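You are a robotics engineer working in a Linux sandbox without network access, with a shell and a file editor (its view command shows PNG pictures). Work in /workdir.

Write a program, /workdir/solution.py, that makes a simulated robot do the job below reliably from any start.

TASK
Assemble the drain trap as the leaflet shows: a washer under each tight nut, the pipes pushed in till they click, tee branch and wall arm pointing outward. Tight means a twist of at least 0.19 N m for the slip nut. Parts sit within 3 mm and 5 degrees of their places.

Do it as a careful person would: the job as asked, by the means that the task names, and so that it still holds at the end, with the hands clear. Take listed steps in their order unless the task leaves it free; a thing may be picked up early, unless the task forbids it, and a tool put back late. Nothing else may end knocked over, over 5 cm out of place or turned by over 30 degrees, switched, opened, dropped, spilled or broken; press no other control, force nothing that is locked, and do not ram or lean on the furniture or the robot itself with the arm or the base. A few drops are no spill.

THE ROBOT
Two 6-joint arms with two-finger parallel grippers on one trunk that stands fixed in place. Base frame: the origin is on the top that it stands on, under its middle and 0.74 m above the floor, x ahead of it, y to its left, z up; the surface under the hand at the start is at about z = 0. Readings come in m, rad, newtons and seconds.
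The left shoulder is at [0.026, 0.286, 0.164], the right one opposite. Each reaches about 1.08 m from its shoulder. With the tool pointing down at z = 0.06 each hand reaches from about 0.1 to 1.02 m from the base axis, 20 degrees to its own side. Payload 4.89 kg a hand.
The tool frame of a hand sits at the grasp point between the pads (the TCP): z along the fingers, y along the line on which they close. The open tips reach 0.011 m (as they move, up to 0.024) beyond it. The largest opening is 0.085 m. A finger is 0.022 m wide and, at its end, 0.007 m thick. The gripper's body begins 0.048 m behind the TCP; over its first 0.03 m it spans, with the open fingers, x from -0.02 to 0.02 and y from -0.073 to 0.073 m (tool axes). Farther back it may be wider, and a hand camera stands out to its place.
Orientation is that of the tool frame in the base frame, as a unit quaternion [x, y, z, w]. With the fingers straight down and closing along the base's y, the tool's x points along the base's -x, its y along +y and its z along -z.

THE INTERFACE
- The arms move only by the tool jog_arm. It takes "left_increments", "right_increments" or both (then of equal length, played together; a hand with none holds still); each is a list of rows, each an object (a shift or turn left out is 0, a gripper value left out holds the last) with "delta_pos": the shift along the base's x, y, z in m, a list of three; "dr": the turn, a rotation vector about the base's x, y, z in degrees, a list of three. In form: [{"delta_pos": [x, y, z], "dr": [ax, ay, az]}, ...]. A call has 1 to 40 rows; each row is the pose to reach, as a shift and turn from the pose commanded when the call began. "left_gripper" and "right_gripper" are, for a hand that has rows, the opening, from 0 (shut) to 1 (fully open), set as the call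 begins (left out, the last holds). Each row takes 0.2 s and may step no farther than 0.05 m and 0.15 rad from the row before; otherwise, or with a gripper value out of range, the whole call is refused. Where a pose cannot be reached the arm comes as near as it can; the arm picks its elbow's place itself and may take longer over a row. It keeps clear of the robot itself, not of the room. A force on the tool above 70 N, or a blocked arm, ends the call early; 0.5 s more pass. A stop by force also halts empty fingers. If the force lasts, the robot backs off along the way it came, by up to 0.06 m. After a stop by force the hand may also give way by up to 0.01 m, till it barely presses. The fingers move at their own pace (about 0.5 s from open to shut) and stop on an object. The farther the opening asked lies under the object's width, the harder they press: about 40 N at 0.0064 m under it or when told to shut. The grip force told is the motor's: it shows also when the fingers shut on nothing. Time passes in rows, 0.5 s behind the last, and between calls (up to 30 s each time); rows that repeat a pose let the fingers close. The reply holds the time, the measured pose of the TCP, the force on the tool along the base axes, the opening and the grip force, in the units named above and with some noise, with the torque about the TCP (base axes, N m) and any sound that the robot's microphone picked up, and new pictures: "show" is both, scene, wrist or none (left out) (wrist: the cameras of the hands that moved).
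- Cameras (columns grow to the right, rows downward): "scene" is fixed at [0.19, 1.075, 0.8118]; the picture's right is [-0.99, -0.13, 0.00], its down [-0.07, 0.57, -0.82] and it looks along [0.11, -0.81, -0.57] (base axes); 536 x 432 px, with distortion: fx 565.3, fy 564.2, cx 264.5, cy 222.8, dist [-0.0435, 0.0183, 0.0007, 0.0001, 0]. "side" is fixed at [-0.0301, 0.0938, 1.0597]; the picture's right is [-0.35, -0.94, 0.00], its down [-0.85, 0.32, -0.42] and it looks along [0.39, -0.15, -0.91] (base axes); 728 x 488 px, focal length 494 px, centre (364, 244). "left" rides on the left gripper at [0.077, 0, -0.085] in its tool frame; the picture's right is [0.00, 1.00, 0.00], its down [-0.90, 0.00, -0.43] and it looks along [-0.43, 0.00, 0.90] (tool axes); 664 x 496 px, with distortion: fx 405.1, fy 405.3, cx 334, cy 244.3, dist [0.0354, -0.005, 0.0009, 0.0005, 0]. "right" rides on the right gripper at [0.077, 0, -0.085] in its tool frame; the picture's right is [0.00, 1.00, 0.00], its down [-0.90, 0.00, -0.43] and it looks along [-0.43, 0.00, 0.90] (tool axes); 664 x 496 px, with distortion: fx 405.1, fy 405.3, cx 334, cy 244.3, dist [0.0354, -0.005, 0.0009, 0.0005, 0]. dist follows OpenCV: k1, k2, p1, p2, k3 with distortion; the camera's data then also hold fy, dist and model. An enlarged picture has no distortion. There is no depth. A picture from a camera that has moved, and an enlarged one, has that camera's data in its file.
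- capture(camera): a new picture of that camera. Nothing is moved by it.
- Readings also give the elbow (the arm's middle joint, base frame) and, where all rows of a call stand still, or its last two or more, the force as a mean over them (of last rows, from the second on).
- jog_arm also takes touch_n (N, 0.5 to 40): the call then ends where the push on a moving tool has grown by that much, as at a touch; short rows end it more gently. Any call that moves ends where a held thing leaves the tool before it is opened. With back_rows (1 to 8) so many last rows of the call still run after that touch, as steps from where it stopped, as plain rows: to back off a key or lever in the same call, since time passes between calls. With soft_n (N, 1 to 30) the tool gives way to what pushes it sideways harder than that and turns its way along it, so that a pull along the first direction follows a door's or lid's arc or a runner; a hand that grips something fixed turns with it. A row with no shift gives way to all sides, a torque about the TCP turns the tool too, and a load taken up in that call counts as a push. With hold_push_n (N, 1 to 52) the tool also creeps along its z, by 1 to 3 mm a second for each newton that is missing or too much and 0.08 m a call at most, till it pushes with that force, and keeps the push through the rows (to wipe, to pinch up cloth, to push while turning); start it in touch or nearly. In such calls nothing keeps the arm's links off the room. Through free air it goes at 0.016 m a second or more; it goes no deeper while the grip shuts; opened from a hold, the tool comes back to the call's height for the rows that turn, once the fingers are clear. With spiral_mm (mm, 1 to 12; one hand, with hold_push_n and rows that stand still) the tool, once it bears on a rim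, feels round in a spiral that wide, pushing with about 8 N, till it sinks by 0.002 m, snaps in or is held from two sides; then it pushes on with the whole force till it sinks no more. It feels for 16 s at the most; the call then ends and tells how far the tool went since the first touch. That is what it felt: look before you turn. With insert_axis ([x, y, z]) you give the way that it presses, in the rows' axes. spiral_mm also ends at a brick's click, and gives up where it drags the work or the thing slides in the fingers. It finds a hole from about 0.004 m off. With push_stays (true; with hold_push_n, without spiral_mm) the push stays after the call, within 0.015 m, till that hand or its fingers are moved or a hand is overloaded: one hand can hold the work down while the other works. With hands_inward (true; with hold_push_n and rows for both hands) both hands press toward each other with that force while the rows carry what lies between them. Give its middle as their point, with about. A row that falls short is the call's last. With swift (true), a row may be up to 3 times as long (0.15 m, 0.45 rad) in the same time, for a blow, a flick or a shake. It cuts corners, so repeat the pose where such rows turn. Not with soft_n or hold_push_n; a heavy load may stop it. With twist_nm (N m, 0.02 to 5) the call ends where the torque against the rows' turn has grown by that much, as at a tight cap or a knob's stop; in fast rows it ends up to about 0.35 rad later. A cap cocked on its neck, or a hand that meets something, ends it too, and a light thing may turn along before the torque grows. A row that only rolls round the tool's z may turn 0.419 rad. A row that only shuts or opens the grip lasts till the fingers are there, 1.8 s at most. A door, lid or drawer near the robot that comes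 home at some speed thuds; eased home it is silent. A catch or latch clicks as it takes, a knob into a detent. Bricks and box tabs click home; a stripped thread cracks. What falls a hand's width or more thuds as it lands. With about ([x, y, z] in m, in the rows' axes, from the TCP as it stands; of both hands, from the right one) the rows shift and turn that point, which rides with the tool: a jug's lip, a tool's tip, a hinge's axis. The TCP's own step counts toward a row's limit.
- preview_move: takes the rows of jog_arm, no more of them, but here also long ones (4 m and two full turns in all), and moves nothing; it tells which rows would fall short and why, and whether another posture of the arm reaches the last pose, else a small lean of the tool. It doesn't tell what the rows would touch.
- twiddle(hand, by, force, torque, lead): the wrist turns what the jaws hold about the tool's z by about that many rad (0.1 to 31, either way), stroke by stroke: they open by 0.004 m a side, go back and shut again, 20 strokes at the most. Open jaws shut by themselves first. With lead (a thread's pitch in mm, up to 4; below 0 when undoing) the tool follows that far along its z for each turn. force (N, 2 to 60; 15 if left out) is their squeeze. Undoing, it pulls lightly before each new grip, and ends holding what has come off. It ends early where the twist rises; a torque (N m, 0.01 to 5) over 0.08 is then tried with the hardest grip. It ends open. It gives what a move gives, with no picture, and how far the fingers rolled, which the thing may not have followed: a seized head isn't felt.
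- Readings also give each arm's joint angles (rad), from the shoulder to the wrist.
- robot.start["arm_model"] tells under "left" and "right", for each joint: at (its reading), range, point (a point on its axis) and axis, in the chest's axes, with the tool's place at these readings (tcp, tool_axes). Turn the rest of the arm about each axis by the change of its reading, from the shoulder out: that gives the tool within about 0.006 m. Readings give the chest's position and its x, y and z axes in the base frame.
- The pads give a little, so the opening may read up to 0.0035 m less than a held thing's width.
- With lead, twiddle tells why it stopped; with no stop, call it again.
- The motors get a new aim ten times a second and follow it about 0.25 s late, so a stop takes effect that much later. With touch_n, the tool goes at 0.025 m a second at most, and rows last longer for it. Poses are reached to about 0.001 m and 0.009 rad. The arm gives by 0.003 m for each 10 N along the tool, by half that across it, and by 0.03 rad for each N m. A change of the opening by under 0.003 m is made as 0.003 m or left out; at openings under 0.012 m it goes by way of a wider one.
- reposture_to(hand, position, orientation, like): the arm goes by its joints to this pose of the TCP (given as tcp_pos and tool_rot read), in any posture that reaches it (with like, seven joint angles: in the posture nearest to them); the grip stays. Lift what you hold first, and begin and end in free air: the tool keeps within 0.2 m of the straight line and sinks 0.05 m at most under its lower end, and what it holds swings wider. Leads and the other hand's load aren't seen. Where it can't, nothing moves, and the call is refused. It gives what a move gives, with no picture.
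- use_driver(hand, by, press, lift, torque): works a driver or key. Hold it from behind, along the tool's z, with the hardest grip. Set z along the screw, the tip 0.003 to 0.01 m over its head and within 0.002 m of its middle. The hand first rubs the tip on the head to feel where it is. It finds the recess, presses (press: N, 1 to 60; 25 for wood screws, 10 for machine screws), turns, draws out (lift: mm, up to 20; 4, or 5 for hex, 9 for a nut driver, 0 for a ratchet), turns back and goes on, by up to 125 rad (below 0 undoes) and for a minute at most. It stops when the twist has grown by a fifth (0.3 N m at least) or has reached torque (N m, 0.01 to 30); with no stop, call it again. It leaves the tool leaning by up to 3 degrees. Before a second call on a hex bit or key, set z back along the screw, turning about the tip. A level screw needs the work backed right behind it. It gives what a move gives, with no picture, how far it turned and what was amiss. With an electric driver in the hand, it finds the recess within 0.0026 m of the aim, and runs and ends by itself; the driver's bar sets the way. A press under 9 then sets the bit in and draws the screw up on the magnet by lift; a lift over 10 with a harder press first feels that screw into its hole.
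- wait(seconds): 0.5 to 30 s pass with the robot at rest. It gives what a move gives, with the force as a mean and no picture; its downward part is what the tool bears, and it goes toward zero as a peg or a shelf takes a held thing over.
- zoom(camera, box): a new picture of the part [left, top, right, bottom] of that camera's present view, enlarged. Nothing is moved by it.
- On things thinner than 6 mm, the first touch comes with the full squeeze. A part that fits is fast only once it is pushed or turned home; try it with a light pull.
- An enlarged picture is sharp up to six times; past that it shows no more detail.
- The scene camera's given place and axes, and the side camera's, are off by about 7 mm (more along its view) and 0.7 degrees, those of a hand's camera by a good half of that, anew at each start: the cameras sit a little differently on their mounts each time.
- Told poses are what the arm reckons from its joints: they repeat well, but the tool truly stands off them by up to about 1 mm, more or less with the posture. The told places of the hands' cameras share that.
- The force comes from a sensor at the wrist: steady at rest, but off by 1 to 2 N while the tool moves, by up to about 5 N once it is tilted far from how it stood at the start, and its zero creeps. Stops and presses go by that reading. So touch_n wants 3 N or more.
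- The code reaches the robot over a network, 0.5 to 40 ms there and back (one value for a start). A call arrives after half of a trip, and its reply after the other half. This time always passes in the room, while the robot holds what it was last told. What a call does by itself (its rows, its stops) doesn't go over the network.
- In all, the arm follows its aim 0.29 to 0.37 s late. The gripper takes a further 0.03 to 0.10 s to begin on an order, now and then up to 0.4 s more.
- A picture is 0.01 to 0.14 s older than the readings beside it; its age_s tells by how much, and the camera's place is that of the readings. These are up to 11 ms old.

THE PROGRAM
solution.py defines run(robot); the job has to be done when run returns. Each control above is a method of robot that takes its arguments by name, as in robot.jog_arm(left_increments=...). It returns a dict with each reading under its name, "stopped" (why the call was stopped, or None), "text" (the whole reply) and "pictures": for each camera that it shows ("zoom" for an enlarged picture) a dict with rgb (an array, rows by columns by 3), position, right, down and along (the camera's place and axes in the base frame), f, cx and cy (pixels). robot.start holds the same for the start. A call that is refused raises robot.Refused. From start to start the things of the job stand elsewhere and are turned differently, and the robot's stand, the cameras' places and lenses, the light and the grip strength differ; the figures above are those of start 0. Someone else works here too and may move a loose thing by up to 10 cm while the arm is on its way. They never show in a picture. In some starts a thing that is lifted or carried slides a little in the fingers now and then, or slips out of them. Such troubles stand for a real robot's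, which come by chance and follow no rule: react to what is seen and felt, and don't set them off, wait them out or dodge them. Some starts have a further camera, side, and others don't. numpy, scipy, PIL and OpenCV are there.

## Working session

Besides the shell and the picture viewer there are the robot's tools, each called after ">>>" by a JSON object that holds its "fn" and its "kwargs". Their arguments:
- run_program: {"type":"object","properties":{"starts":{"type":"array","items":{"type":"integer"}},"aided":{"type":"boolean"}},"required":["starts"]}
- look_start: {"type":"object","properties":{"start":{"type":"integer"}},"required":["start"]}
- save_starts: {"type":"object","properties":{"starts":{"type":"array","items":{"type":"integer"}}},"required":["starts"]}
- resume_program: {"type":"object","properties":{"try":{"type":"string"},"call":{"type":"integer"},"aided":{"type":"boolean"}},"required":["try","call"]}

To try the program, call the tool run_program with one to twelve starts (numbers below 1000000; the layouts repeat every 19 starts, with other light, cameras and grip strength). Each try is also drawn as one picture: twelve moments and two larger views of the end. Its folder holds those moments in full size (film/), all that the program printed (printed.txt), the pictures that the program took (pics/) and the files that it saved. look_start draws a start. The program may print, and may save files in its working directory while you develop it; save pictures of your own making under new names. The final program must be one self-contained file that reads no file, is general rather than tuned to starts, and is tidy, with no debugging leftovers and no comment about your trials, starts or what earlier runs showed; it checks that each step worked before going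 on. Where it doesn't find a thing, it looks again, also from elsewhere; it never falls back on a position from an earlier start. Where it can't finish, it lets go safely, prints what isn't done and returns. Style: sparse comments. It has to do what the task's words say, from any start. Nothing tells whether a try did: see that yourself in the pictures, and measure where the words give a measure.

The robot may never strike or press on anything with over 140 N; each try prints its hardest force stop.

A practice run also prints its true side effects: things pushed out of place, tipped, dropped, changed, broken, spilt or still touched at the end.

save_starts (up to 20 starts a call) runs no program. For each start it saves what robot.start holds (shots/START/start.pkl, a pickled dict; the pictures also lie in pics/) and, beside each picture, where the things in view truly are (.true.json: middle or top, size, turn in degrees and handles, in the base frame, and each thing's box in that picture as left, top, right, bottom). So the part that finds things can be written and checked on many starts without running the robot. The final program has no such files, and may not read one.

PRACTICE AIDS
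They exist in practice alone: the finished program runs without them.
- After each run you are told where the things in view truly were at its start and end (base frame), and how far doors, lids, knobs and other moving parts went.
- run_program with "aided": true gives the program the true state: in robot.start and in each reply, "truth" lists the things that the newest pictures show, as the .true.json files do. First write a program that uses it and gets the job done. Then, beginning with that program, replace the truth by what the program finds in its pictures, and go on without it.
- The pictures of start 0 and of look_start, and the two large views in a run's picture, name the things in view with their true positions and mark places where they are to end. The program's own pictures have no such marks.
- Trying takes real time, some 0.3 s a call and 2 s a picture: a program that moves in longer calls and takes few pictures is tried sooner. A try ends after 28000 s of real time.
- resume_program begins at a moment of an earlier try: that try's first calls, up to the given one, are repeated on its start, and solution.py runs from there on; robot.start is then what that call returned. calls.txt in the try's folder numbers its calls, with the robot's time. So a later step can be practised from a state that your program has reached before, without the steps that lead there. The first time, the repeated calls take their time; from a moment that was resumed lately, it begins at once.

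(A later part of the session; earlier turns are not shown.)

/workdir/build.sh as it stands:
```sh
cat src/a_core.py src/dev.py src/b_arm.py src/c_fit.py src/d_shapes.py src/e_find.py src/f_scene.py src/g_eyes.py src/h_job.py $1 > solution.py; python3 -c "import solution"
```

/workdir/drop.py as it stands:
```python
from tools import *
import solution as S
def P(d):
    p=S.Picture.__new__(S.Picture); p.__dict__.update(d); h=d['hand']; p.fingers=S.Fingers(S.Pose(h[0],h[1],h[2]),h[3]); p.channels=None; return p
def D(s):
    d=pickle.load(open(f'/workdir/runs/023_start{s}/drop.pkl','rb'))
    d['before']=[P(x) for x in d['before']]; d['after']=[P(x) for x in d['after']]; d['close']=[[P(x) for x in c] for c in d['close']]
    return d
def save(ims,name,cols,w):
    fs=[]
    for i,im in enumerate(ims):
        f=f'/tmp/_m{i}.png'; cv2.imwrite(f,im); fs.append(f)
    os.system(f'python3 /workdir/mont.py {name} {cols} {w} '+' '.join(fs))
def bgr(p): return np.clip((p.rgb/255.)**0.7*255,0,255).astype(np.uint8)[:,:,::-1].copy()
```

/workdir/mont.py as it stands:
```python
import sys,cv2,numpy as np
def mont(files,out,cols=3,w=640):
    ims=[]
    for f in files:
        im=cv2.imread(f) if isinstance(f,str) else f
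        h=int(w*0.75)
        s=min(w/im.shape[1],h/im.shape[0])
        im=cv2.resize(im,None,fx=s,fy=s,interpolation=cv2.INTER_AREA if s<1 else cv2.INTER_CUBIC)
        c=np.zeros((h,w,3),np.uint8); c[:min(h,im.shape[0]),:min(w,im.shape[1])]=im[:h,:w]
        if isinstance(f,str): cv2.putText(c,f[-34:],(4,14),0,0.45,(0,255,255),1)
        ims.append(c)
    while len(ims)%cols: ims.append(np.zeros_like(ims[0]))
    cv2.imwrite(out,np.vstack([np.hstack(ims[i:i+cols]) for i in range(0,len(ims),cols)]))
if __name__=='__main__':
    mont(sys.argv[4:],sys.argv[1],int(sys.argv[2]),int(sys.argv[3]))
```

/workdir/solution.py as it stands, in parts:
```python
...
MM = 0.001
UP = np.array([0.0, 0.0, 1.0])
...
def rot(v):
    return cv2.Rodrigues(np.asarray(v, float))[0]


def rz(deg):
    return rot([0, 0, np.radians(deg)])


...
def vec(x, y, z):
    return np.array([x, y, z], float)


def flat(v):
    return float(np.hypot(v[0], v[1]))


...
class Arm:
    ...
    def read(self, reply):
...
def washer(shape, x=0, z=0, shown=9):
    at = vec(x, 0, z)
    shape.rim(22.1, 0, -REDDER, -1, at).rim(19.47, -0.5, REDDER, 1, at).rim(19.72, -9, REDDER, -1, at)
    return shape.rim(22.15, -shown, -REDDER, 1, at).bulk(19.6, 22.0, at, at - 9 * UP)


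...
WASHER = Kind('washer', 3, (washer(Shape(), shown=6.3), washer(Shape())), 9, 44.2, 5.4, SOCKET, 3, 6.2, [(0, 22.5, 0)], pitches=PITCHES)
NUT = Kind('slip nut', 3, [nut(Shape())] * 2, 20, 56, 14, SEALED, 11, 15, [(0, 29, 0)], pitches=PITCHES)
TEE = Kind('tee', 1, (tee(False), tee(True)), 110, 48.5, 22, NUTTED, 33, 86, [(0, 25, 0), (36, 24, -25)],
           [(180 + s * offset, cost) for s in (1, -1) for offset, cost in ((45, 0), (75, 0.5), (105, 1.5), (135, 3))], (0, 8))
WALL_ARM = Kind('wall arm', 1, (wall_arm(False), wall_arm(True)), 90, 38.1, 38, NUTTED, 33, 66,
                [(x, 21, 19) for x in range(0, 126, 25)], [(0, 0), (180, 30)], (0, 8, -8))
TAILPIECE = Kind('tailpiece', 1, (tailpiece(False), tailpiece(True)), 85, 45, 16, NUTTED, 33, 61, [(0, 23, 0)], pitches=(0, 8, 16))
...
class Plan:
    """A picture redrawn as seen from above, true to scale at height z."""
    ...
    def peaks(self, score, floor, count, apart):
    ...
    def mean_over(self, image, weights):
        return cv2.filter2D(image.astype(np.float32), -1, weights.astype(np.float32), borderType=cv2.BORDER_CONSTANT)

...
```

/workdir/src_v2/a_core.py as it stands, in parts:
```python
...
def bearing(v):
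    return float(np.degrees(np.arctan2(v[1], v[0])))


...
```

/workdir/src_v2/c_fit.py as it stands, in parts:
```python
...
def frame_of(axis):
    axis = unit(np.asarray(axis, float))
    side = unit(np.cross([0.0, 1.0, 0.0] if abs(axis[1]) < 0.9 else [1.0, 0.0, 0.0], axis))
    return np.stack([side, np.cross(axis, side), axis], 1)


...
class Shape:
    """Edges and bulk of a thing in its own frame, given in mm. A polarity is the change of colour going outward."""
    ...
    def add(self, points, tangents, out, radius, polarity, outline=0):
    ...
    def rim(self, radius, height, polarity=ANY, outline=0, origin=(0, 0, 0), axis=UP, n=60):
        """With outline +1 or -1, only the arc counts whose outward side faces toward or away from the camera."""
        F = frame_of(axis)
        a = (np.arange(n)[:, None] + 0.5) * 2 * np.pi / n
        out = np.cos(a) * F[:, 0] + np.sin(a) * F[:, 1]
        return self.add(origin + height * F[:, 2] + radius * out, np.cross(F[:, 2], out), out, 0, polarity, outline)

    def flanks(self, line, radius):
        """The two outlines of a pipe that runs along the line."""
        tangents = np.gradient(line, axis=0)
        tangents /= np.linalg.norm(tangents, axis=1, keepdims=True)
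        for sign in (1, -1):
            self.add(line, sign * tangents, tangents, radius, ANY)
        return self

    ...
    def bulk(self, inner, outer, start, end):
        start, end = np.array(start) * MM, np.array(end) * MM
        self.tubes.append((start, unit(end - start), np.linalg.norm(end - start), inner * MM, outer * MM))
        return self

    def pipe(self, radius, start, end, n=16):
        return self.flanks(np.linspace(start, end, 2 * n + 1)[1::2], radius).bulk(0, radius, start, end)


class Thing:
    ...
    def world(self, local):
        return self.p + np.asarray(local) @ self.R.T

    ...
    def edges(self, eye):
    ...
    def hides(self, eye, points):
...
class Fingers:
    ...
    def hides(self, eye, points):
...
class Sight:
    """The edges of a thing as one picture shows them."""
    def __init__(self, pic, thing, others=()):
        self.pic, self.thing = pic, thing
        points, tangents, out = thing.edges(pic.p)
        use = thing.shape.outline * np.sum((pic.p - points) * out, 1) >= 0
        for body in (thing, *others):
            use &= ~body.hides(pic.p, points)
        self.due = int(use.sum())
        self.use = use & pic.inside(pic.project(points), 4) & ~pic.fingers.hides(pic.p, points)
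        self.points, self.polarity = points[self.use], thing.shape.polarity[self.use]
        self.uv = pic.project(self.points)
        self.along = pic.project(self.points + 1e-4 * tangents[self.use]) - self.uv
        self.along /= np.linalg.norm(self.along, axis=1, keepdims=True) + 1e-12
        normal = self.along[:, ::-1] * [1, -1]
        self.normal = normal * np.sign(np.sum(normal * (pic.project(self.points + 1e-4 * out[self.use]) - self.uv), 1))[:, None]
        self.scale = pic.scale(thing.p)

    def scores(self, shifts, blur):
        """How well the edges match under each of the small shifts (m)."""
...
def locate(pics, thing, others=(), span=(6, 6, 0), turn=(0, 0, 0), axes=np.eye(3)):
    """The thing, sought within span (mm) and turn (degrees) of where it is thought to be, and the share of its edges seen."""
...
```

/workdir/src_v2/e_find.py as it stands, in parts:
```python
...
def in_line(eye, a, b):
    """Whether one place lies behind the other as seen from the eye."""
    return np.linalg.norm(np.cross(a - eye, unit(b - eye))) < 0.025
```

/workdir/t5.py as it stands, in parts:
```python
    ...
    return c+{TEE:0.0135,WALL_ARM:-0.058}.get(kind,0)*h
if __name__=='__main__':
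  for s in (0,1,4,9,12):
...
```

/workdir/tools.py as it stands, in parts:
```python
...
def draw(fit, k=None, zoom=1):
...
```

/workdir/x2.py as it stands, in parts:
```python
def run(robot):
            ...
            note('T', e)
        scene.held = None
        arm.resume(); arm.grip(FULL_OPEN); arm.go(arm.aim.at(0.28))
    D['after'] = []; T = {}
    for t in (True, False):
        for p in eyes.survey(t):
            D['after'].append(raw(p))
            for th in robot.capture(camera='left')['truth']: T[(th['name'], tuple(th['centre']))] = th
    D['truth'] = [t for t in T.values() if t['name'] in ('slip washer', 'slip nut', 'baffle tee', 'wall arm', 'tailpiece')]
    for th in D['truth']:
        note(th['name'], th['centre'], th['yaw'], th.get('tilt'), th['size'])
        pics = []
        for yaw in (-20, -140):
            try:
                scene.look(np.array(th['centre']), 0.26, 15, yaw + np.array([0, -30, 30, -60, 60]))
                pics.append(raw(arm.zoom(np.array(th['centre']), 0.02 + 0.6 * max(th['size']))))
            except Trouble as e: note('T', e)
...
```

View /workdir/m1.png

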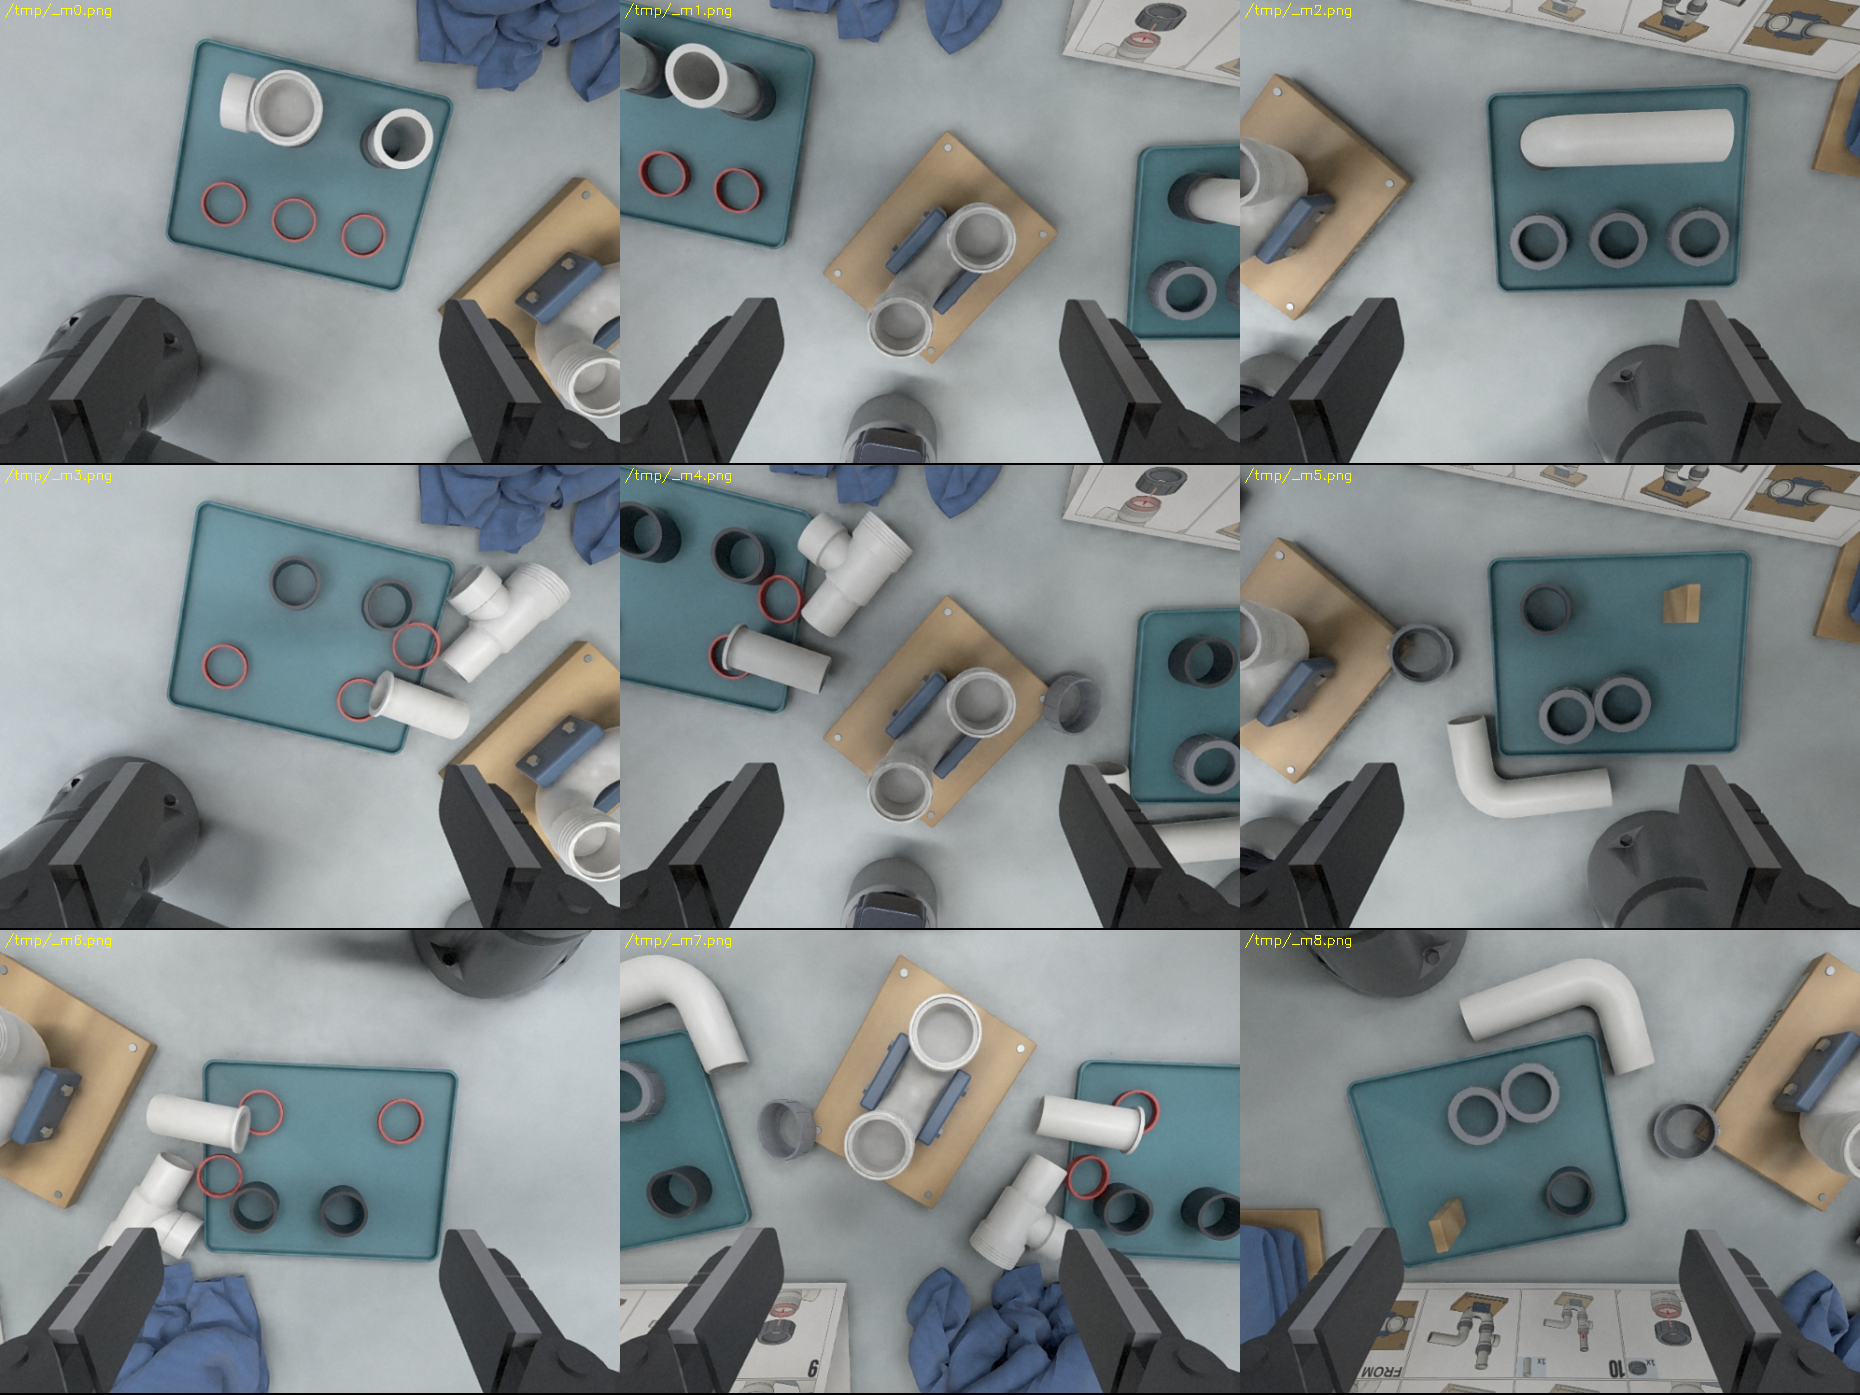

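```bash
cd /workdir && python3 -c "
from drop import *
ims=[]
for s in (0,4,5,9):
    d=D(s)
    for t,c in zip(d['truth'],d['close']):
        if t['name']!='slip washer' and t.get('tilt',0)>5 and len(ims)<20: ims.append(bgr(c[0]))
save(ims,'m1.png',5,390)
"
```

```text
(no output)
```

View /workdir/m1.png

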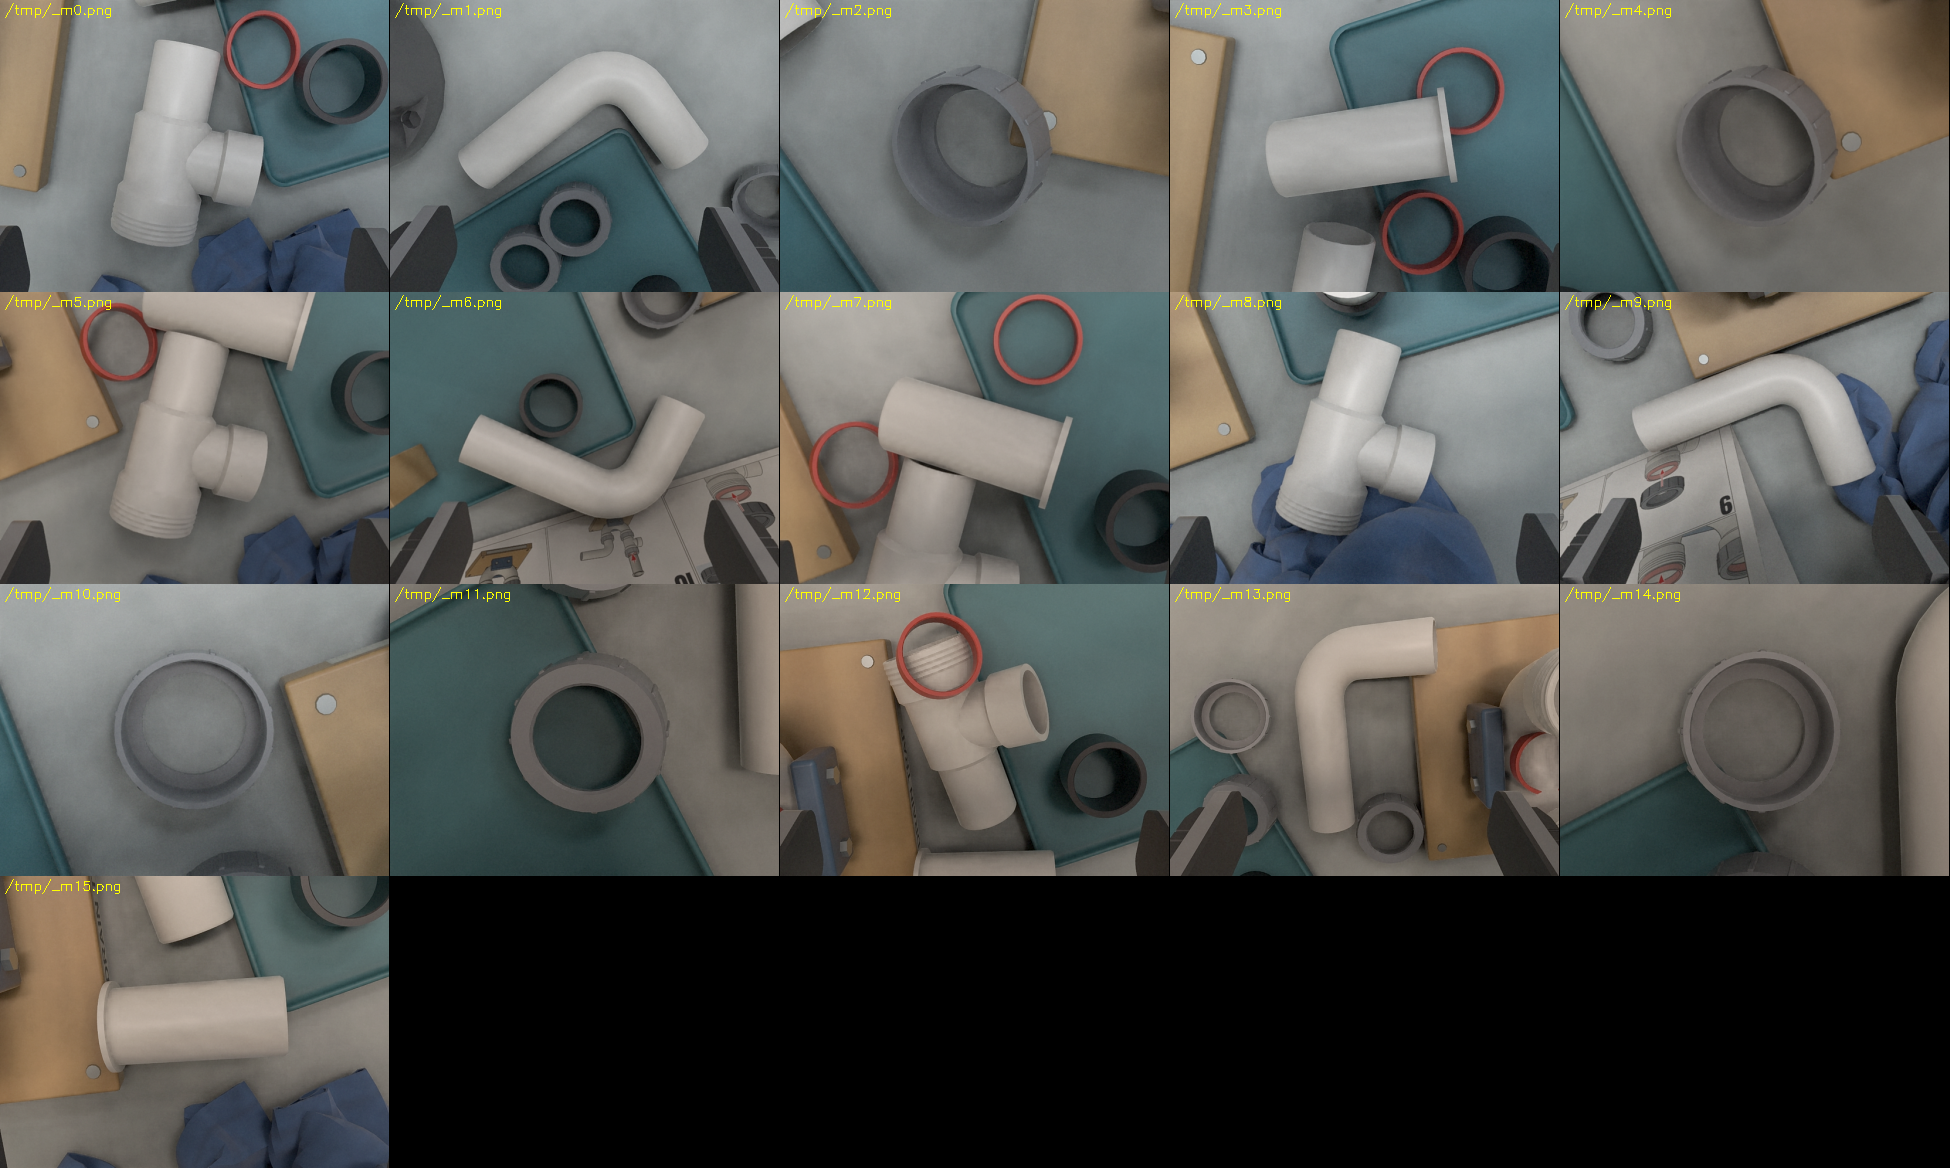

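```bash
cd /workdir && python3 - <<'EOF'
import re
def sub(f,a,b,n=1):
    s=open(f).read(); assert s.count(a)>=1,(f,a); open(f,'w').write(s.replace(a,b,n))
sub('src/c_fit.py',"""        use = thing.shape.outline * np.sum((pic.p - points) * out, 1) >= 0
""","""        use = (thing.shape.outline * np.sum((pic.p - points) * out, 1) >= 0) | ((pic.p - points) @ thing.axis < 0)
""")
EOF
cat > fall1.py <<'EOF'
from drop import *
from solution import *
import time
def f_nut():
    s=Shape().rim(27.8,-0.3).rim(27.8,-20).rim(25.3,-20).rim(20.85,0).rim(19.8,-3.5)
    return s.bulk(20.3, 27.5, (0,0,0), (0,0,-3.5)).bulk(25.5, 27.8, (0,0,-1), (0,0,-20))
def f_tee():
    shape, at, x = Shape().rim(25,0,n=40).pipe(24.8,(0,0,0),(0,0,-23.7),10), vec(0, 0, -46.5), vec(1, 0, 0)
    shape.pipe(22.55, (0, 0, -23.7), (0, 0, -66.5), 18).rim(22.55, -66.5, n=30)
    shape.pipe(21.5, at + 32 * x, at + 52 * x,10).pipe(19.1, at + 22*x, at + 32 * x,4).bulk(0,19,at,at+22*x)
    shape.rim(21.5, 32, origin=at, axis=x,n=30).rim(21.5, 52, origin=at, axis=x,n=40)
    return shape.pipe(19.1,(0,0,-66.5),(0,0,-110),18).rim(19.1,-110,n=40)
def f_arm():
    a = np.radians(np.linspace(0, 90, 21))[:, None]
    bend = 35 * np.hstack([1 - np.cos(a), 0 * a, np.sin(a) - 1])
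    shape = Shape().flanks(bend, 19.1).pipe(19.1, (35, 0, 0), (135, 0, 0), 36).rim(19.1, 135, axis=vec(1, 0, 0),n=40)
    for i in range(0, 20, 4): shape.bulk(0, 19, bend[i], bend[i + 4])
    return shape.pipe(19.1,(0,0,-35),(0,0,-90),22).rim(19.1,-90,n=40)
def f_tail():
    return Shape().rim(22.55, 0).rim(22.55, -3).bulk(0, 22.5, (0, 0, 0), (0, 0, -3)).pipe(19.1,(0,0,-3),(0,0,-85),32).rim(19.1,-85)
FALL={WASHER:washer(Shape()),NUT:f_nut(),TEE:f_tee(),WALL_ARM:f_arm(),TAILPIECE:f_tail()}
for k,s in FALL.items(): s.kind=k; s.mid=(s.points.min(0)+s.points.max(0))/2
NAME={'slip washer':WASHER,'slip nut':NUT,'baffle tee':TEE,'wall arm':WALL_ARM,'tailpiece':TAILPIECE}
def ry(d): return rot([0,np.radians(d),0])
def about(shape,c,R): return Thing(shape,c-R@shape.mid,R)
def rests(kind):
    if kind in (WASHER,NUT): return [np.eye(3)]+[rz(y)@ry(25) for y in range(0,360,45)]+[rz(y)@ry(90) for y in range(0,180,15)]*(kind is NUT)
    return [rz(y)@ry(90)@rz(r) for y in np.arange(0,360,7.5) for r in ((90,-90) if kind.keyed else (90,))]
def field(plan):
    gx, gy = (cv2.Sobel(plan.image, cv2.CV_32F, *d) / 8 for d in ((0, 1), (1, 0)))
    size = np.sum(gx * gx + gy * gy, -1) + 0.02 ** 2
    return np.sum(gx * gx - gy * gy, -1) / size*plan.seen, np.sum(2 * gx * gy, -1) / size*plan.seen
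_K={}
def kernels(kind,cell):
    if (kind,cell) not in _K:
        out=[]
        for R in rests(kind):
            t=about(FALL[kind],np.zeros(3),R); eye=UP*2
            p,tg,_=t.edges(eye); ok=~t.hides(eye,p); p,tg=p[ok],tg[ok]
            k=int(np.abs(p[:,:2]).max()/cell)+4; K=np.zeros((2*k+1,2*k+1,2),np.float32)
            w=-(tg[:,0]+1j*tg[:,1])**2
            np.add.at(K,tuple(np.round(p[:,:2]/cell).astype(int).T+k),np.stack([w.real,w.imag],1)/np.abs(w).sum())
            out.append(cv2.GaussianBlur(K,(0,0),0.8))
        _K[kind,cell]=out
    return _K[kind,cell]
def guesses(pic,kind,n=4):
    plan=Plan(pic,0.022 if kind.length>.05 else 0.014,2*MM if kind.length>.05 else 1.25*MM); c,s=field(plan)
    sc=np.array([plan.mean_over(c,K[...,0])+plan.mean_over(s,K[...,1]) for K in kernels(kind,plan.cell)])
    Rs=rests(kind); i=sc.argmax(0)
    return [(v,about(FALL[kind],p,Rs[i[at]])) for v,p,at in plan.peaks(sc.max(0),0.15,n,0.03)]
if __name__=='__main__':
  for s in (0,1,4,5,9,11):
    d=D(s)
    for name,kind in NAME.items():
        T=[t for t in d['truth'] if t['name']==name]; t0=time.time()
        G=sorted([(v,i,g) for i,p in enumerate(d['after']) for v,g in guesses(p,kind,6)],key=lambda x:-x[0])
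        out=[]; seen=[]
        for v,i,g in G:
            c=g.world(g.shape.mid)
            if any(flat(c-o)<0.025 for o in seen): continue
            seen.append(c)
            e=min(flat(c-np.array(t['centre'])) for t in T)
            out.append('%.2f%s'%(v,'*%d'%(e*1e3) if e<0.03 else ''))
        print(s,name,[t.get('tilt') for t in T],' '.join(out[:10]),'%.1fs'%(time.time()-t0))
EOF
bash build.sh && python3 fall1.py
```

```text
0 slip washer [0, 169, 0] 0.97*1 0.92*0 0.90 0.88 0.87 0.86 0.86 0.72*3 0.67 0.64 1.5s
0 slip nut [0, 0, 154] 0.95 0.94 0.93 0.93 0.92 0.92 0.92*2 0.91*3 0.91 0.89 3.3s
0 baffle tee [87] 0.58*3 0.51 0.51 0.47 0.45 0.45 0.44 0.44 0.44 0.44 5.9s
0 wall arm [90] 0.80*1 0.62 0.61 0.60 0.59 0.57 0.56 0.55 0.55 0.55 7.2s
0 tailpiece [83] 0.69*1 0.62 0.62 0.61 0.58 0.58 0.58 0.58 0.57 0.57 3.2s
1 slip washer [0, 0, 0] 0.97*1 0.97*1 0.94 0.93 0.91 0.89 0.89 0.82 0.68 0.65*3 1.6s
1 slip nut [0, 0, 34] 0.97 0.97 0.95*7 0.95 0.94 0.93 0.93 0.93 0.92 0.92 3.7s
1 baffle tee [93] 0.60*2 0.50 0.48 0.46 0.45 0.44 0.43 0.43 0.43 0.42 5.5s
1 wall arm [90] 0.65 0.63*1 0.62 0.61 0.59 0.58 0.57 0.56 0.54 0.53 6.4s
1 tailpiece [0] 0.67 0.64 0.60 0.59 0.58 0.58 0.58 0.57 0.56 0.55 3.0s
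4 slip washer [0, 180, 152] 0.96*0 0.96*1 0.89 0.89*1 0.88 0.85 0.83 0.71 0.66 0.65 1.5s
4 slip nut [154, 0, 0] 0.95 0.94*4 0.94*26 0.93 0.93 0.93 0.93 0.91 0.91 0.90 3.4s
4 baffle tee [87] 0.57*4 0.52 0.51 0.47 0.44 0.44 0.44 0.42 0.42 0.42 5.7s
4 wall arm [87] 0.91*0 0.63 0.60 0.57 0.55 0.54 0.53 0.52 0.50 0.50 6.8s
4 tailpiece [77] 0.69 0.63*10 0.60 0.58 0.57 0.57 0.56 0.56 0.56 0.55 3.0s
5 slip washer [0, 16, 0] 0.96*1 0.93*1 0.92*9 0.91 0.91 0.90 0.86 0.81 0.78 0.62 1.5s
5 slip nut [0, 0, 180] 0.97 0.97 0.95 0.95 0.95 0.93 0.92 0.91 0.90 0.90 3.4s
5 baffle tee [88] 0.62*4 0.46 0.45 0.44 0.44 0.43 0.43 0.43 0.43 0.43 5.7s
5 wall arm [101] 0.72*1 0.62 0.59 0.57 0.57 0.55 0.53 0.53 0.52 0.51 7.8s
5 tailpiece [0] 0.68 0.67 0.66 0.63 0.60 0.57 0.57 0.56 0.56 0.55 3.3s
9 slip washer [0, 23, 180] 0.97*0 0.89*19 0.89 0.89 0.87*14 0.86 0.85 0.79 0.66 0.61 1.6s
9 slip nut [10, 0, 166] 0.93 0.92 0.91 0.91 0.91 0.89 0.89 0.87 0.87 0.87*2 3.7s
9 baffle tee [85] 0.63*4 0.47 0.46 0.43 0.43 0.43 0.42 0.42 0.41 0.41 5.5s
9 wall arm [107] 0.79*0 0.62 0.61 0.60 0.57 0.56 0.55 0.55 0.53 0.51 6.7s
9 tailpiece [97] 0.81*2 0.72 0.66 0.63 0.62 0.60 0.58 0.57 0.57 0.57 3.2s
11 slip washer [0, 90, 0] 0.97*1 0.92*3 0.88 0.87 0.86 0.85 0.85 0.63 0.61 0.61 1.6s
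11 slip nut [0, 0, 0] 0.94 0.94*2 0.93*2 0.93 0.93 0.92 0.92 0.91 0.87 0.86 3.5s
11 baffle tee [92] 0.54*6 0.48 0.45 0.45 0.43 0.43 0.43 0.42 0.42 0.42 5.4s
11 wall arm [74] 0.77*5 0.66 0.63 0.59 0.57 0.56 0.56 0.55 0.55 0.54 6.6s
11 tailpiece [89] 0.69*2 0.67 0.67 0.62 0.61 0.59 0.56 0.56 0.55 0.54 3.0s
```

```bash
cd /workdir && cat > fall2.py <<'EOF'
from fall1 import *
FALL[NUT].flanks(np.linspace((0,0,-2),(0,0,-18),8),27.8)
def guesses(pic,ref,kind,n=4):
    a=(0.022,2*MM) if kind.length>.05 else (0.014,1.25*MM)
    plan=Plan(pic,*a); c,s=np.subtract(field(plan),field(Plan(ref,*a)))
    sc=np.array([plan.mean_over(c,K[...,0])+plan.mean_over(s,K[...,1]) for K in kernels(kind,plan.cell)])
    Rs=rests(kind); i=sc.argmax(0)
    return [(v,about(FALL[kind],p,Rs[i[at]])) for v,p,at in plan.peaks(sc.max(0),0.15,n,0.03)]
if __name__=='__main__':
  for s in (0,1,4,5,9,11):
    d=D(s); print([round(np.linalg.norm(a.p-b.p)*1e3,1) for a,b in zip(d['before'],d['after'])])
    for name,kind in NAME.items():
        T=[t for t in d['truth'] if t['name']==name]; t0=time.time()
        G=sorted([(v,i,g) for i,p in enumerate(d['after']) for v,g in guesses(p,d['before'][i],kind,6)],key=lambda x:-x[0])
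        out=[]; seen=[]
        for v,i,g in G:
            c=g.world(g.shape.mid)
            if any(flat(c-o)<0.025 for o in seen): continue
            seen.append(c)
            e=min(flat(c-np.array(t['centre'])) for t in T); o=min(flat(c-np.array(t['centre'])) for t in d['truth'])
            out.append('%.2f%s'%(v,'*%d'%(e*1e3) if e<0.02 else 'o' if o<0.06 else ''))
        print(s,name,[t.get('tilt') for t in T],' '.join(out[:12]))
EOF
python3 fall2.py
```

```text
[np.float64(1.4), np.float64(1.4), np.float64(0.7), np.float64(1.3), np.float64(1.4), np.float64(1.0)]
0 slip washer [0, 169, 0] 1.10o 0.91o 0.86*4 0.75 0.58 0.49o 0.48o 0.48o 0.48o 0.45*9 0.44o 0.44o
0 slip nut [0, 0, 154] 1.11*2 1.01*3 0.81o 0.71o 0.67o 0.67 0.62 0.62 0.59o 0.56o 0.56 0.55o
0 baffle tee [87] 0.59*5 0.46o 0.46o 0.45o 0.43o 0.42 0.42o 0.38o 0.38 0.37o 0.37o 0.36o
0 wall arm [90] 0.75*2 0.56o 0.56o 0.55o 0.53o 0.52o 0.52o 0.49o 0.48o 0.48o 0.45o 0.44o
0 tailpiece [83] 0.89*4 0.66o 0.61o 0.58o 0.57o 0.56 0.55o 0.55o 0.53o 0.53 0.52o 0.52o
[np.float64(0.7), np.float64(0.7), np.float64(0.5), np.float64(0.5), np.float64(0.2), np.float64(0.5)]
1 slip washer [0, 0, 0] 0.95o 0.85*0 0.73 0.65o 0.64 0.54 0.48o 0.43o 0.41 0.40 0.40 0.35
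1 slip nut [0, 0, 34] 0.91*0 0.68 0.66o 0.64 0.64o 0.62 0.60 0.59 0.59o 0.56o 0.55o 0.55
1 baffle tee [93] 0.60*2 0.39o 0.37o 0.35o 0.35o 0.35o 0.34o 0.31o 0.31 0.31o 0.30o 0.30
1 wall arm [90] 0.55*1 0.45o 0.41o 0.40o 0.39o 0.37 0.37 0.37 0.36o 0.36 0.36o 0.34o
1 tailpiece [0] 0.56o 0.51 0.51o 0.50 0.50o 0.50o 0.49 0.48o 0.46 0.45o 0.45 0.45o
[np.float64(0.2), np.float64(0.5), np.float64(1.5), np.float64(0.6), np.float64(0.3), np.float64(1.0)]
4 slip washer [0, 180, 152] 1.17*3 0.79 0.76*0 0.72o 0.71o 0.65o 0.61 0.61 0.56o 0.56o 0.53 0.52
4 slip nut [154, 0, 0] 0.93o 0.78*5 0.77o 0.73 0.72 0.68o 0.68o 0.65o 0.64*3 0.62 0.62o 0.61
4 baffle tee [87] 0.56*4 0.49o 0.46o 0.45o 0.44 0.43o 0.43o 0.42 0.41o 0.41o 0.40o 0.40o
4 wall arm [87] 0.95*2 0.65o 0.54o 0.54 0.53o 0.50 0.50o 0.48o 0.48o 0.46o 0.46 0.45o
4 tailpiece [77] 0.77o 0.69*5 0.60o 0.60o 0.57 0.55o 0.54 0.54o 0.54o 0.53 0.52o 0.51o
[np.float64(0.7), np.float64(0.6), np.float64(0.4), np.float64(1.2), np.float64(1.3), np.float64(0.3)]
5 slip washer [0, 16, 0] 1.10*3 0.92*10 0.88o 0.82o 0.80o 0.65o 0.65 0.63 0.53o 0.49o 0.47 0.45
5 slip nut [0, 0, 180] 0.79o 0.79*2 0.76o 0.74*16 0.73*2 0.71o 0.68 0.63 0.62o 0.60o 0.58 0.55
5 baffle tee [88] 0.60*5 0.37o 0.35o 0.34o 0.33o 0.32 0.32 0.32o 0.31 0.31o 0.31 0.31o
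5 wall arm [101] 0.63*2 0.43o 0.42 0.39o 0.39 0.38o 0.37o 0.36o 0.36 0.35 0.35o 0.35
5 tailpiece [0] 0.59 0.59o 0.56o 0.49 0.48o 0.48o 0.47 0.47o 0.47 0.46o 0.46 0.46o
[np.float64(0.5), np.float64(0.6), np.float64(0.4), np.float64(0.5), np.float64(0.4), np.float64(1.1)]
9 slip washer [0, 23, 180] 1.05*11 1.00o 0.90o 0.77o 0.74 0.73o 0.68o 0.66o 0.66o 0.66 0.59 0.45o
9 slip nut [10, 0, 166] 1.00*1 0.87*2 0.86o 0.81o 0.76o 0.74*4 0.72o 0.68 0.67 0.66o 0.65o 0.65o
9 baffle tee [85] 0.68*9 0.46o 0.43o 0.43o 0.42o 0.41o 0.41o 0.41 0.40o 0.40o 0.39o 0.39o
9 wall arm [107] 0.83*6 0.59o 0.55o 0.55o 0.50o 0.49o 0.48o 0.48 0.46o 0.46o 0.45o 0.44o
9 tailpiece [97] 0.84o 0.82*10 0.78o 0.71 0.70o 0.63o 0.62o 0.62o 0.57o 0.54 0.52 0.52
[np.float64(1.5), np.float64(0.8), np.float64(0.5), np.float64(0.5), np.float64(0.3), np.float64(0.6)]
11 slip washer [0, 90, 0] 0.99*4 0.92o 0.77 0.66o 0.59 0.54o 0.53o 0.49 0.48o 0.48o 0.46o 0.46o
11 slip nut [0, 0, 0] 0.96*2 0.75o 0.71o 0.68o 0.67 0.65 0.60 0.59o 0.58o 0.57 0.55 0.54o
11 baffle tee [92] 0.64*6 0.53o 0.48o 0.44o 0.44o 0.43o 0.40o 0.39 0.38o 0.38 0.38o 0.37o
11 wall arm [74] 0.90*5 0.72o 0.55o 0.54o 0.51o 0.50 0.48 0.45o 0.42 0.40o 0.40o 0.39o
11 tailpiece [89] 0.74 0.73o 0.73o 0.69*2 0.65o 0.64 0.63o 0.57o 0.57o 0.54o 0.53o 0.52
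```

```bash
cd /workdir && cat > fall3.py <<'EOF'
from fall2 import *
def mid(t): return t.world(t.shape.mid)
def turned(t,R): return about(t.shape,mid(t),R)
def variants(t,wide):
    kind=t.kind
    if kind.length<.05:
        Rs=[np.eye(3)]+[rz(y)@ry(a) for a,d in ((12,60),(24,30),(36,30)) for y in range(0,360,d)]
        Rs=Rs+[R@ry(180) for R in Rs]*(kind is NUT)+[rz(y)@ry(90) for y in range(0,360,12)]*(t.tilt>60 and t.tilt<120)
        return [turned(t,R) for R in Rs]
    h=bearing(t.axis); F=rz(h)
    out=[]
    for flip in ((0,180) if kind is TAILPIECE else (0,)):
        for y in (-4,0,4):
            for a in (-16,-8,0,8,16):
                for r in {TEE:(-40,-20,0,20,40),WALL_ARM:(-16,-8,0,8,16),TAILPIECE:(0,)}[kind]:
                    out.append(turned(t,rz(y+flip)@rot(F[:,1]*np.radians(a))@t.R@rz(r)))
    return out
def best_pose(pics,things,span,axes,keep=4):
    span=np.array(span)*MM; step=np.array([1.5,1.5,6])*MM
    grid=[np.arange(-(r//d),r//d+1)*d for r,d in zip(span,step)]
    shifts=np.stack(np.meshgrid(*grid),-1).reshape(-1,3)@axes.T
    sc=np.array([sum(Sight(p,t).scores(shifts,1.0*MM) for p in pics) for t in things])
    best=[]
    for i in np.argsort(-sc.max(1))[:keep]:
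        t=things[i]; t=Thing(t.shape,t.p+shifts[sc[i].argmax()],t.R)
        best.append(locate(pics,t,span=(2,2,6),turn=(8,8,8),axes=axes))
    return max(best,key=lambda t:t.share)
if __name__=='__main__':
  ims=[]
  for s in map(int,sys.argv[1:]):
    d=D(s)
    for t,close in zip(d['truth'],d['close']):
        kind=NAME[t['name']]; c=np.array(t['centre'])
        if len(close)<2 or (t.get('tilt',0)==0 and (kind.length>.05 or c[2]<0.015 and c[2]>0.011 or c[2]<0.0095)): continue
        t0=time.time()
        G=[(v,i,g) for i,p in enumerate(d['after']) for v,g in guesses(p,d['before'][i],kind,6) if in_line(p.p,mid(g),c)]
        if not G: print(s,t['name'],'no guess',c); continue
        v,i,g=max(G,key=lambda x:x[0])
        g=about(g.shape,mid(g)+(mid(g)-d['after'][i].p)*((c[2]-mid(g)[2])/(mid(g)-d['after'][i].p)[2] if c[2]>0.06 else 0),g.R)
        a=best_pose(close[:1],variants(g,True),(12,12,18),frame_of(close[0].p-mid(g)))
        b=locate(close,a,span=(2,2,12),turn=(8,8,8),axes=frame_of(close[0].p-mid(g)))
        b2=best_pose(close,[about(a.shape,mid(b),x.R) for x in variants(g,True)],(3,3,6),frame_of(close[0].p-mid(g)))
        print(s,t['name'],t['centre'],t['tilt'],'guess %.2f'%v,'|',' | '.join('%s t%.0f s%.2f'%(((mid(x)-c)*1e3).round(1),x.tilt,x.share) for x in (a,b,b2)),'%.0fs'%(time.time()-t0),flush=True)
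        ims.append(draw(max(b,b2,key=lambda x:x.share).fit)[0])
  save(ims,'m%s.png'%(1 if sys.argv[1]=='0' else 2),5,390)
EOF
(python3 fall3.py 0 1 4 > /tmp/a.txt 2>&1 &) ; python3 fall3.py 5 9 11 > /tmp/b.txt 2>&1; sleep 5; cat /tmp/a.txt /tmp/b.txt
```

```text
0 slip washer [0.307, 0.159, 0.013] 169 guess 0.86 | [ 0.4 -0.6  0.8] t12 s0.91 | [ 0.4 -0.7  0.9] t12 s0.78 | [ 0.4 -0.7  0.9] t12 s0.78 4s
0 baffle tee [0.345, 0.103, 0.023] 87 guess 0.59 | [ 0.1 -1.2  1.3] t83 s0.59 | [ 0.  -1.1  1.3] t86 s0.64 | [-0.  -1.1  1.3] t87 s0.65 12s
0 wall arm [0.168, -0.261, 0.019] 90 guess 0.75 | [-0.5 -1.2  0.4] t90 s0.89 | [-0.4 -0.9  0.2] t89 s0.95 | [-0.4 -0.9  0.2] t89 s0.95 14s
0 slip nut [0.259, -0.137, 0.021] 154 guess 1.01 | [-0.8 -1.4  7.6] t146 s0.40 | [ 0.2 -2.7 -3.5] t147 s0.32 | [-0.2 -1.2  2.3] t155 s0.47 9s
0 tailpiece [0.25, 0.147, 0.03] 83 guess 0.89 | [ 1.2 -1.2  0.6] t83 s0.80 | [ 1.  -1.3  1.6] t83 s0.79 | [ 1.  -1.3  1.6] t83 s0.80 6s
1 slip washer [0.316, 0.038, 0.123] 0 guess 0.54 | [ 0.3 -1.5 -1.2] t2 s0.82 | [-0.1 -1.4  0.4] t1 s0.72 | [-0.1 -1.4  0.4] t1 s0.72 4s
1 baffle tee [0.384, 0.284, 0.029] 93 guess 0.60 | [-0.9 -2.4  2.1] t93 s0.64 | [-0.4 -2.2  1.1] t92 s0.53 | [-0.4 -2.2  0.9] t92 s0.54 13s
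1 wall arm [0.091, -0.206, 0.019] 90 guess 0.55 | [-0.2 -1.9  1.8] t90 s0.83 | [-0.1 -1.9  1.3] t90 s0.81 | [-0.1 -1.8  1.2] t90 s0.81 14s
1 slip nut [0.247, -0.292, 0.028] 34 guess 0.91 | [-1.4 -1.   7.6] t37 s0.50 | [-0.3 -1.   2.4] t35 s0.41 | [ 0.1 -1.1  0.7] t35 s0.44 10s
4 slip washer [0.187, 0.116, 0.009] 180 guess 1.17 | [-0.8 -0.3  1.6] t1 s0.88 | [-0.5 -0.3  0.6] t1 s0.88 | [-0.5 -0.3  0.6] t1 s0.89 4s
4 slip washer [0.214, 0.006, 0.014] 152 guess 0.76 | [-0.3  0.2  1.3] t28 s0.93 | [-0.4  0.1  1.5] t28 s0.89 | [-0.4  0.1  1.5] t28 s0.90 4s
4 slip nut [0.243, -0.185, 0.021] 154 guess 0.78 | [  1.    2.  -10.6] t37 s0.45 | [-0.7  2.4 -6.5] t37 s0.26 | [-0.4  0.9  3. ] t156 s0.44 9s
4 slip nut [0.166, -0.096, 0.128] 0 guess 0.72 | [ 0.3  0.6 -1.7] t6 s0.71 | [-0.7  0.8  1.2] t2 s0.63 | [-1.1  1.   0.5] t2 s0.69 9s
4 baffle tee [0.281, 0.028, 0.022] 87 guess 0.56 | [-0.5  0.7  1.1] t87 s0.73 | [-0.7  0.8  1.4] t87 s0.64 | [-0.7  0.8  1.5] t86 s0.66 12s
4 wall arm [0.327, -0.276, 0.027] 87 guess 0.95 | [-1.   0.4  1.5] t86 s0.94 | [-1.   0.2  1.3] t86 s0.89 | [-1.   0.2  1.3] t86 s0.89 13s
4 slip nut [0.122, -0.157, 0.03] 0 guess 0.64 | [ 0.5  0.6 -3. ] t5 s0.92 | [-0.8  0.5  0.8] t3 s0.62 | [-1.   0.5  1.1] t1 s0.65 9s
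4 tailpiece [0.22, 0.07, 0.028] 77 guess 0.69 | [-0.8  0.1  0.1] t77 s0.74 | [-0.8  0.  -0. ] t76 s0.72 | [-0.8  0.  -0. ] t76 s0.72 6s
5 slip washer [0.24, 0.141, 0.014] 16 guess 1.10 | [-0.7 -0.2  1. ] t15 s0.88 | [-0.7 -0.3  1.7] t16 s0.65 | [-0.7 -0.5  1.5] t18 s0.65 4s
5 slip washer [0.244, 0.033, 0.025] 0 guess 0.92 | [-0.7 -0.4  0.4] t0 s0.92 | [-0.5 -0.7  0.3] t1 s0.74 | [-0.5 -0.7  0.4] t1 s0.75 4s
5 slip nut [0.24, -0.03, 0.03] 0 guess 0.74 | [  6.8   2.9 -16.3] t24 s0.34 | [ 3.1  1.6 -5.3] t21 s0.38 | [ 0.1 -0.4  1.7] t7 s0.60 9s
5 slip nut [0.32, -0.144, 0.01] 0 guess 0.79 | [-1.1 -0.3 -1.4] t1 s0.84 | [-1.3 -0.3  0.9] t2 s0.65 | [-1.3 -0.3  0.9] t1 s0.64 9s
5 baffle tee [0.405, 0.157, 0.031] 88 guess 0.60 | [-1.   0.4  1. ] t89 s0.69 | [-1.   0.4  0.9] t88 s0.61 | [-1.   0.4  0.9] t89 s0.61 13s
5 wall arm [0.438, -0.073, 0.026] 101 guess 0.63 | [-1.  -0.3  0.4] t101 s0.92 | [-0.8 -0.3 -0.4] t100 s0.73 | [-0.8 -0.3 -0.4] t100 s0.74 14s
5 slip nut [0.238, -0.134, 0.01] 180 guess 0.73 | [  1.8  -1.1 -16.1] t180 s0.53 | [-0.9 -1.2 -4.2] t178 s0.43 | [ 0.2 -0.4 -1.3] t169 s0.44 10s
9 slip washer [0.219, 0.131, 0.048] 23 guess 1.05 | [  1.   -0.1 -11.8] t9 s0.60 | [-0.2 -0.1  0.9] t8 s0.47 | [-0.1 -0.1  0.8] t23 s0.72 4s
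9 slip washer [0.274, 0.008, 0.069] 180 guess 0.45 | [ 0.5 -0.1  1.6] t1 s0.53 | [ 0.5 -0.1  1.9] t1 s0.59 | [ 0.5 -0.1  1.8] t1 s0.58 4s
9 slip nut [0.25, -0.22, 0.019] 10 guess 1.00 | [ 3.7 -2.2 -9.6] t7 s0.60 | [ 1.4 -0.5  1.6] t6 s0.40 | [0.9 0.2 1.5] t12 s0.59 9s
9 slip nut [0.312, -0.109, 0.01] 0 guess 0.87 | [ 1.4 -0.6 -0.7] t1 s0.91 | [ 1.1 -0.6  1.5] t2 s0.63 | [ 1.1 -0.5  1.5] t2 s0.63 10s
9 baffle tee [0.266, 0.135, 0.029] 85 guess 0.68 | [0.7 0.2 1.3] t85 s0.79 | [0.7 0.2 1.5] t85 s0.76 | [0.7 0.2 1.5] t85 s0.77 12s
9 wall arm [0.222, -0.098, 0.029] 107 guess 0.83 | [ 0.1 -0.6  0.7] t106 s0.92 | [ 0.1 -0.6  0.9] t106 s0.87 | [ 0.1 -0.6  0.9] t106 s0.87 13s
9 slip nut [0.177, -0.194, 0.016] 166 guess 0.74 | [ 1.  -2.4 -7.2] t167 s0.55 | [-0.1 -1.9 -3.7] t166 s0.39 | [ 0.7 -1.1 -3.1] t170 s0.42 10s
9 tailpiece [0.362, 0.108, 0.026] 97 guess 0.82 | [-0.4 -0.5  0.5] t96 s0.89 | [-0.6 -0.4  1.3] t97 s0.84 | [-0.6 -0.4  1.3] t97 s0.84 6s
11 slip washer [0.123, 0.001, 0.025] 0 guess 0.99 | [0.5 0.1 0.8] t10 s0.82 | [0.7 0.1 0.1] t10 s0.57 | [ 0.4  0.1 -0.2] t0 s0.84 4s
11 baffle tee [0.194, 0.11, 0.028] 92 guess 0.64 | [ 0.4 -0.2  2. ] t92 s0.72 | [0.6 0.1 0.1] t91 s0.47 | [0.6 0.1 0.1] t91 s0.46 12s
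11 wall arm [0.269, -0.216, 0.033] 74 guess 0.90 | [-0.   0.7  0.3] t73 s0.89 | [ 0.2  0.6 -0. ] t73 s0.80 | [0.2 0.6 0.1] t74 s0.80 13s
11 tailpiece [0.35, 0.074, 0.02] 89 guess 0.69 | [ 0.3  0.2 -0. ] t88 s0.79 | [0.3 0.2 0.1] t89 s0.84 | [0.3 0.2 0.1] t89 s0.84 5s
```

```bash
cd /workdir && cat > fall4.py <<'EOF'
from fall3 import *
ims=[]
for s,c in ((5,[0.238, -0.134, 0.01]),(9,[0.177, -0.194, 0.016]),(0,[0.259, -0.137, 0.021])):
    d=D(s)
    for t,close in zip(d['truth'],d['close']):
        if t['centre']==c:
            for p in close:
                im=p.rgb[:,:,::-1].astype(float); lo,hi=np.percentile(im[100:400,150:500],[1,99]); ims.append(np.clip((im-lo)/(hi-lo)*255,0,255).astype(np.uint8))
save(ims,'m1.png',3,660)
EOF
python3 fall4.py
```

```text
(no output)
```

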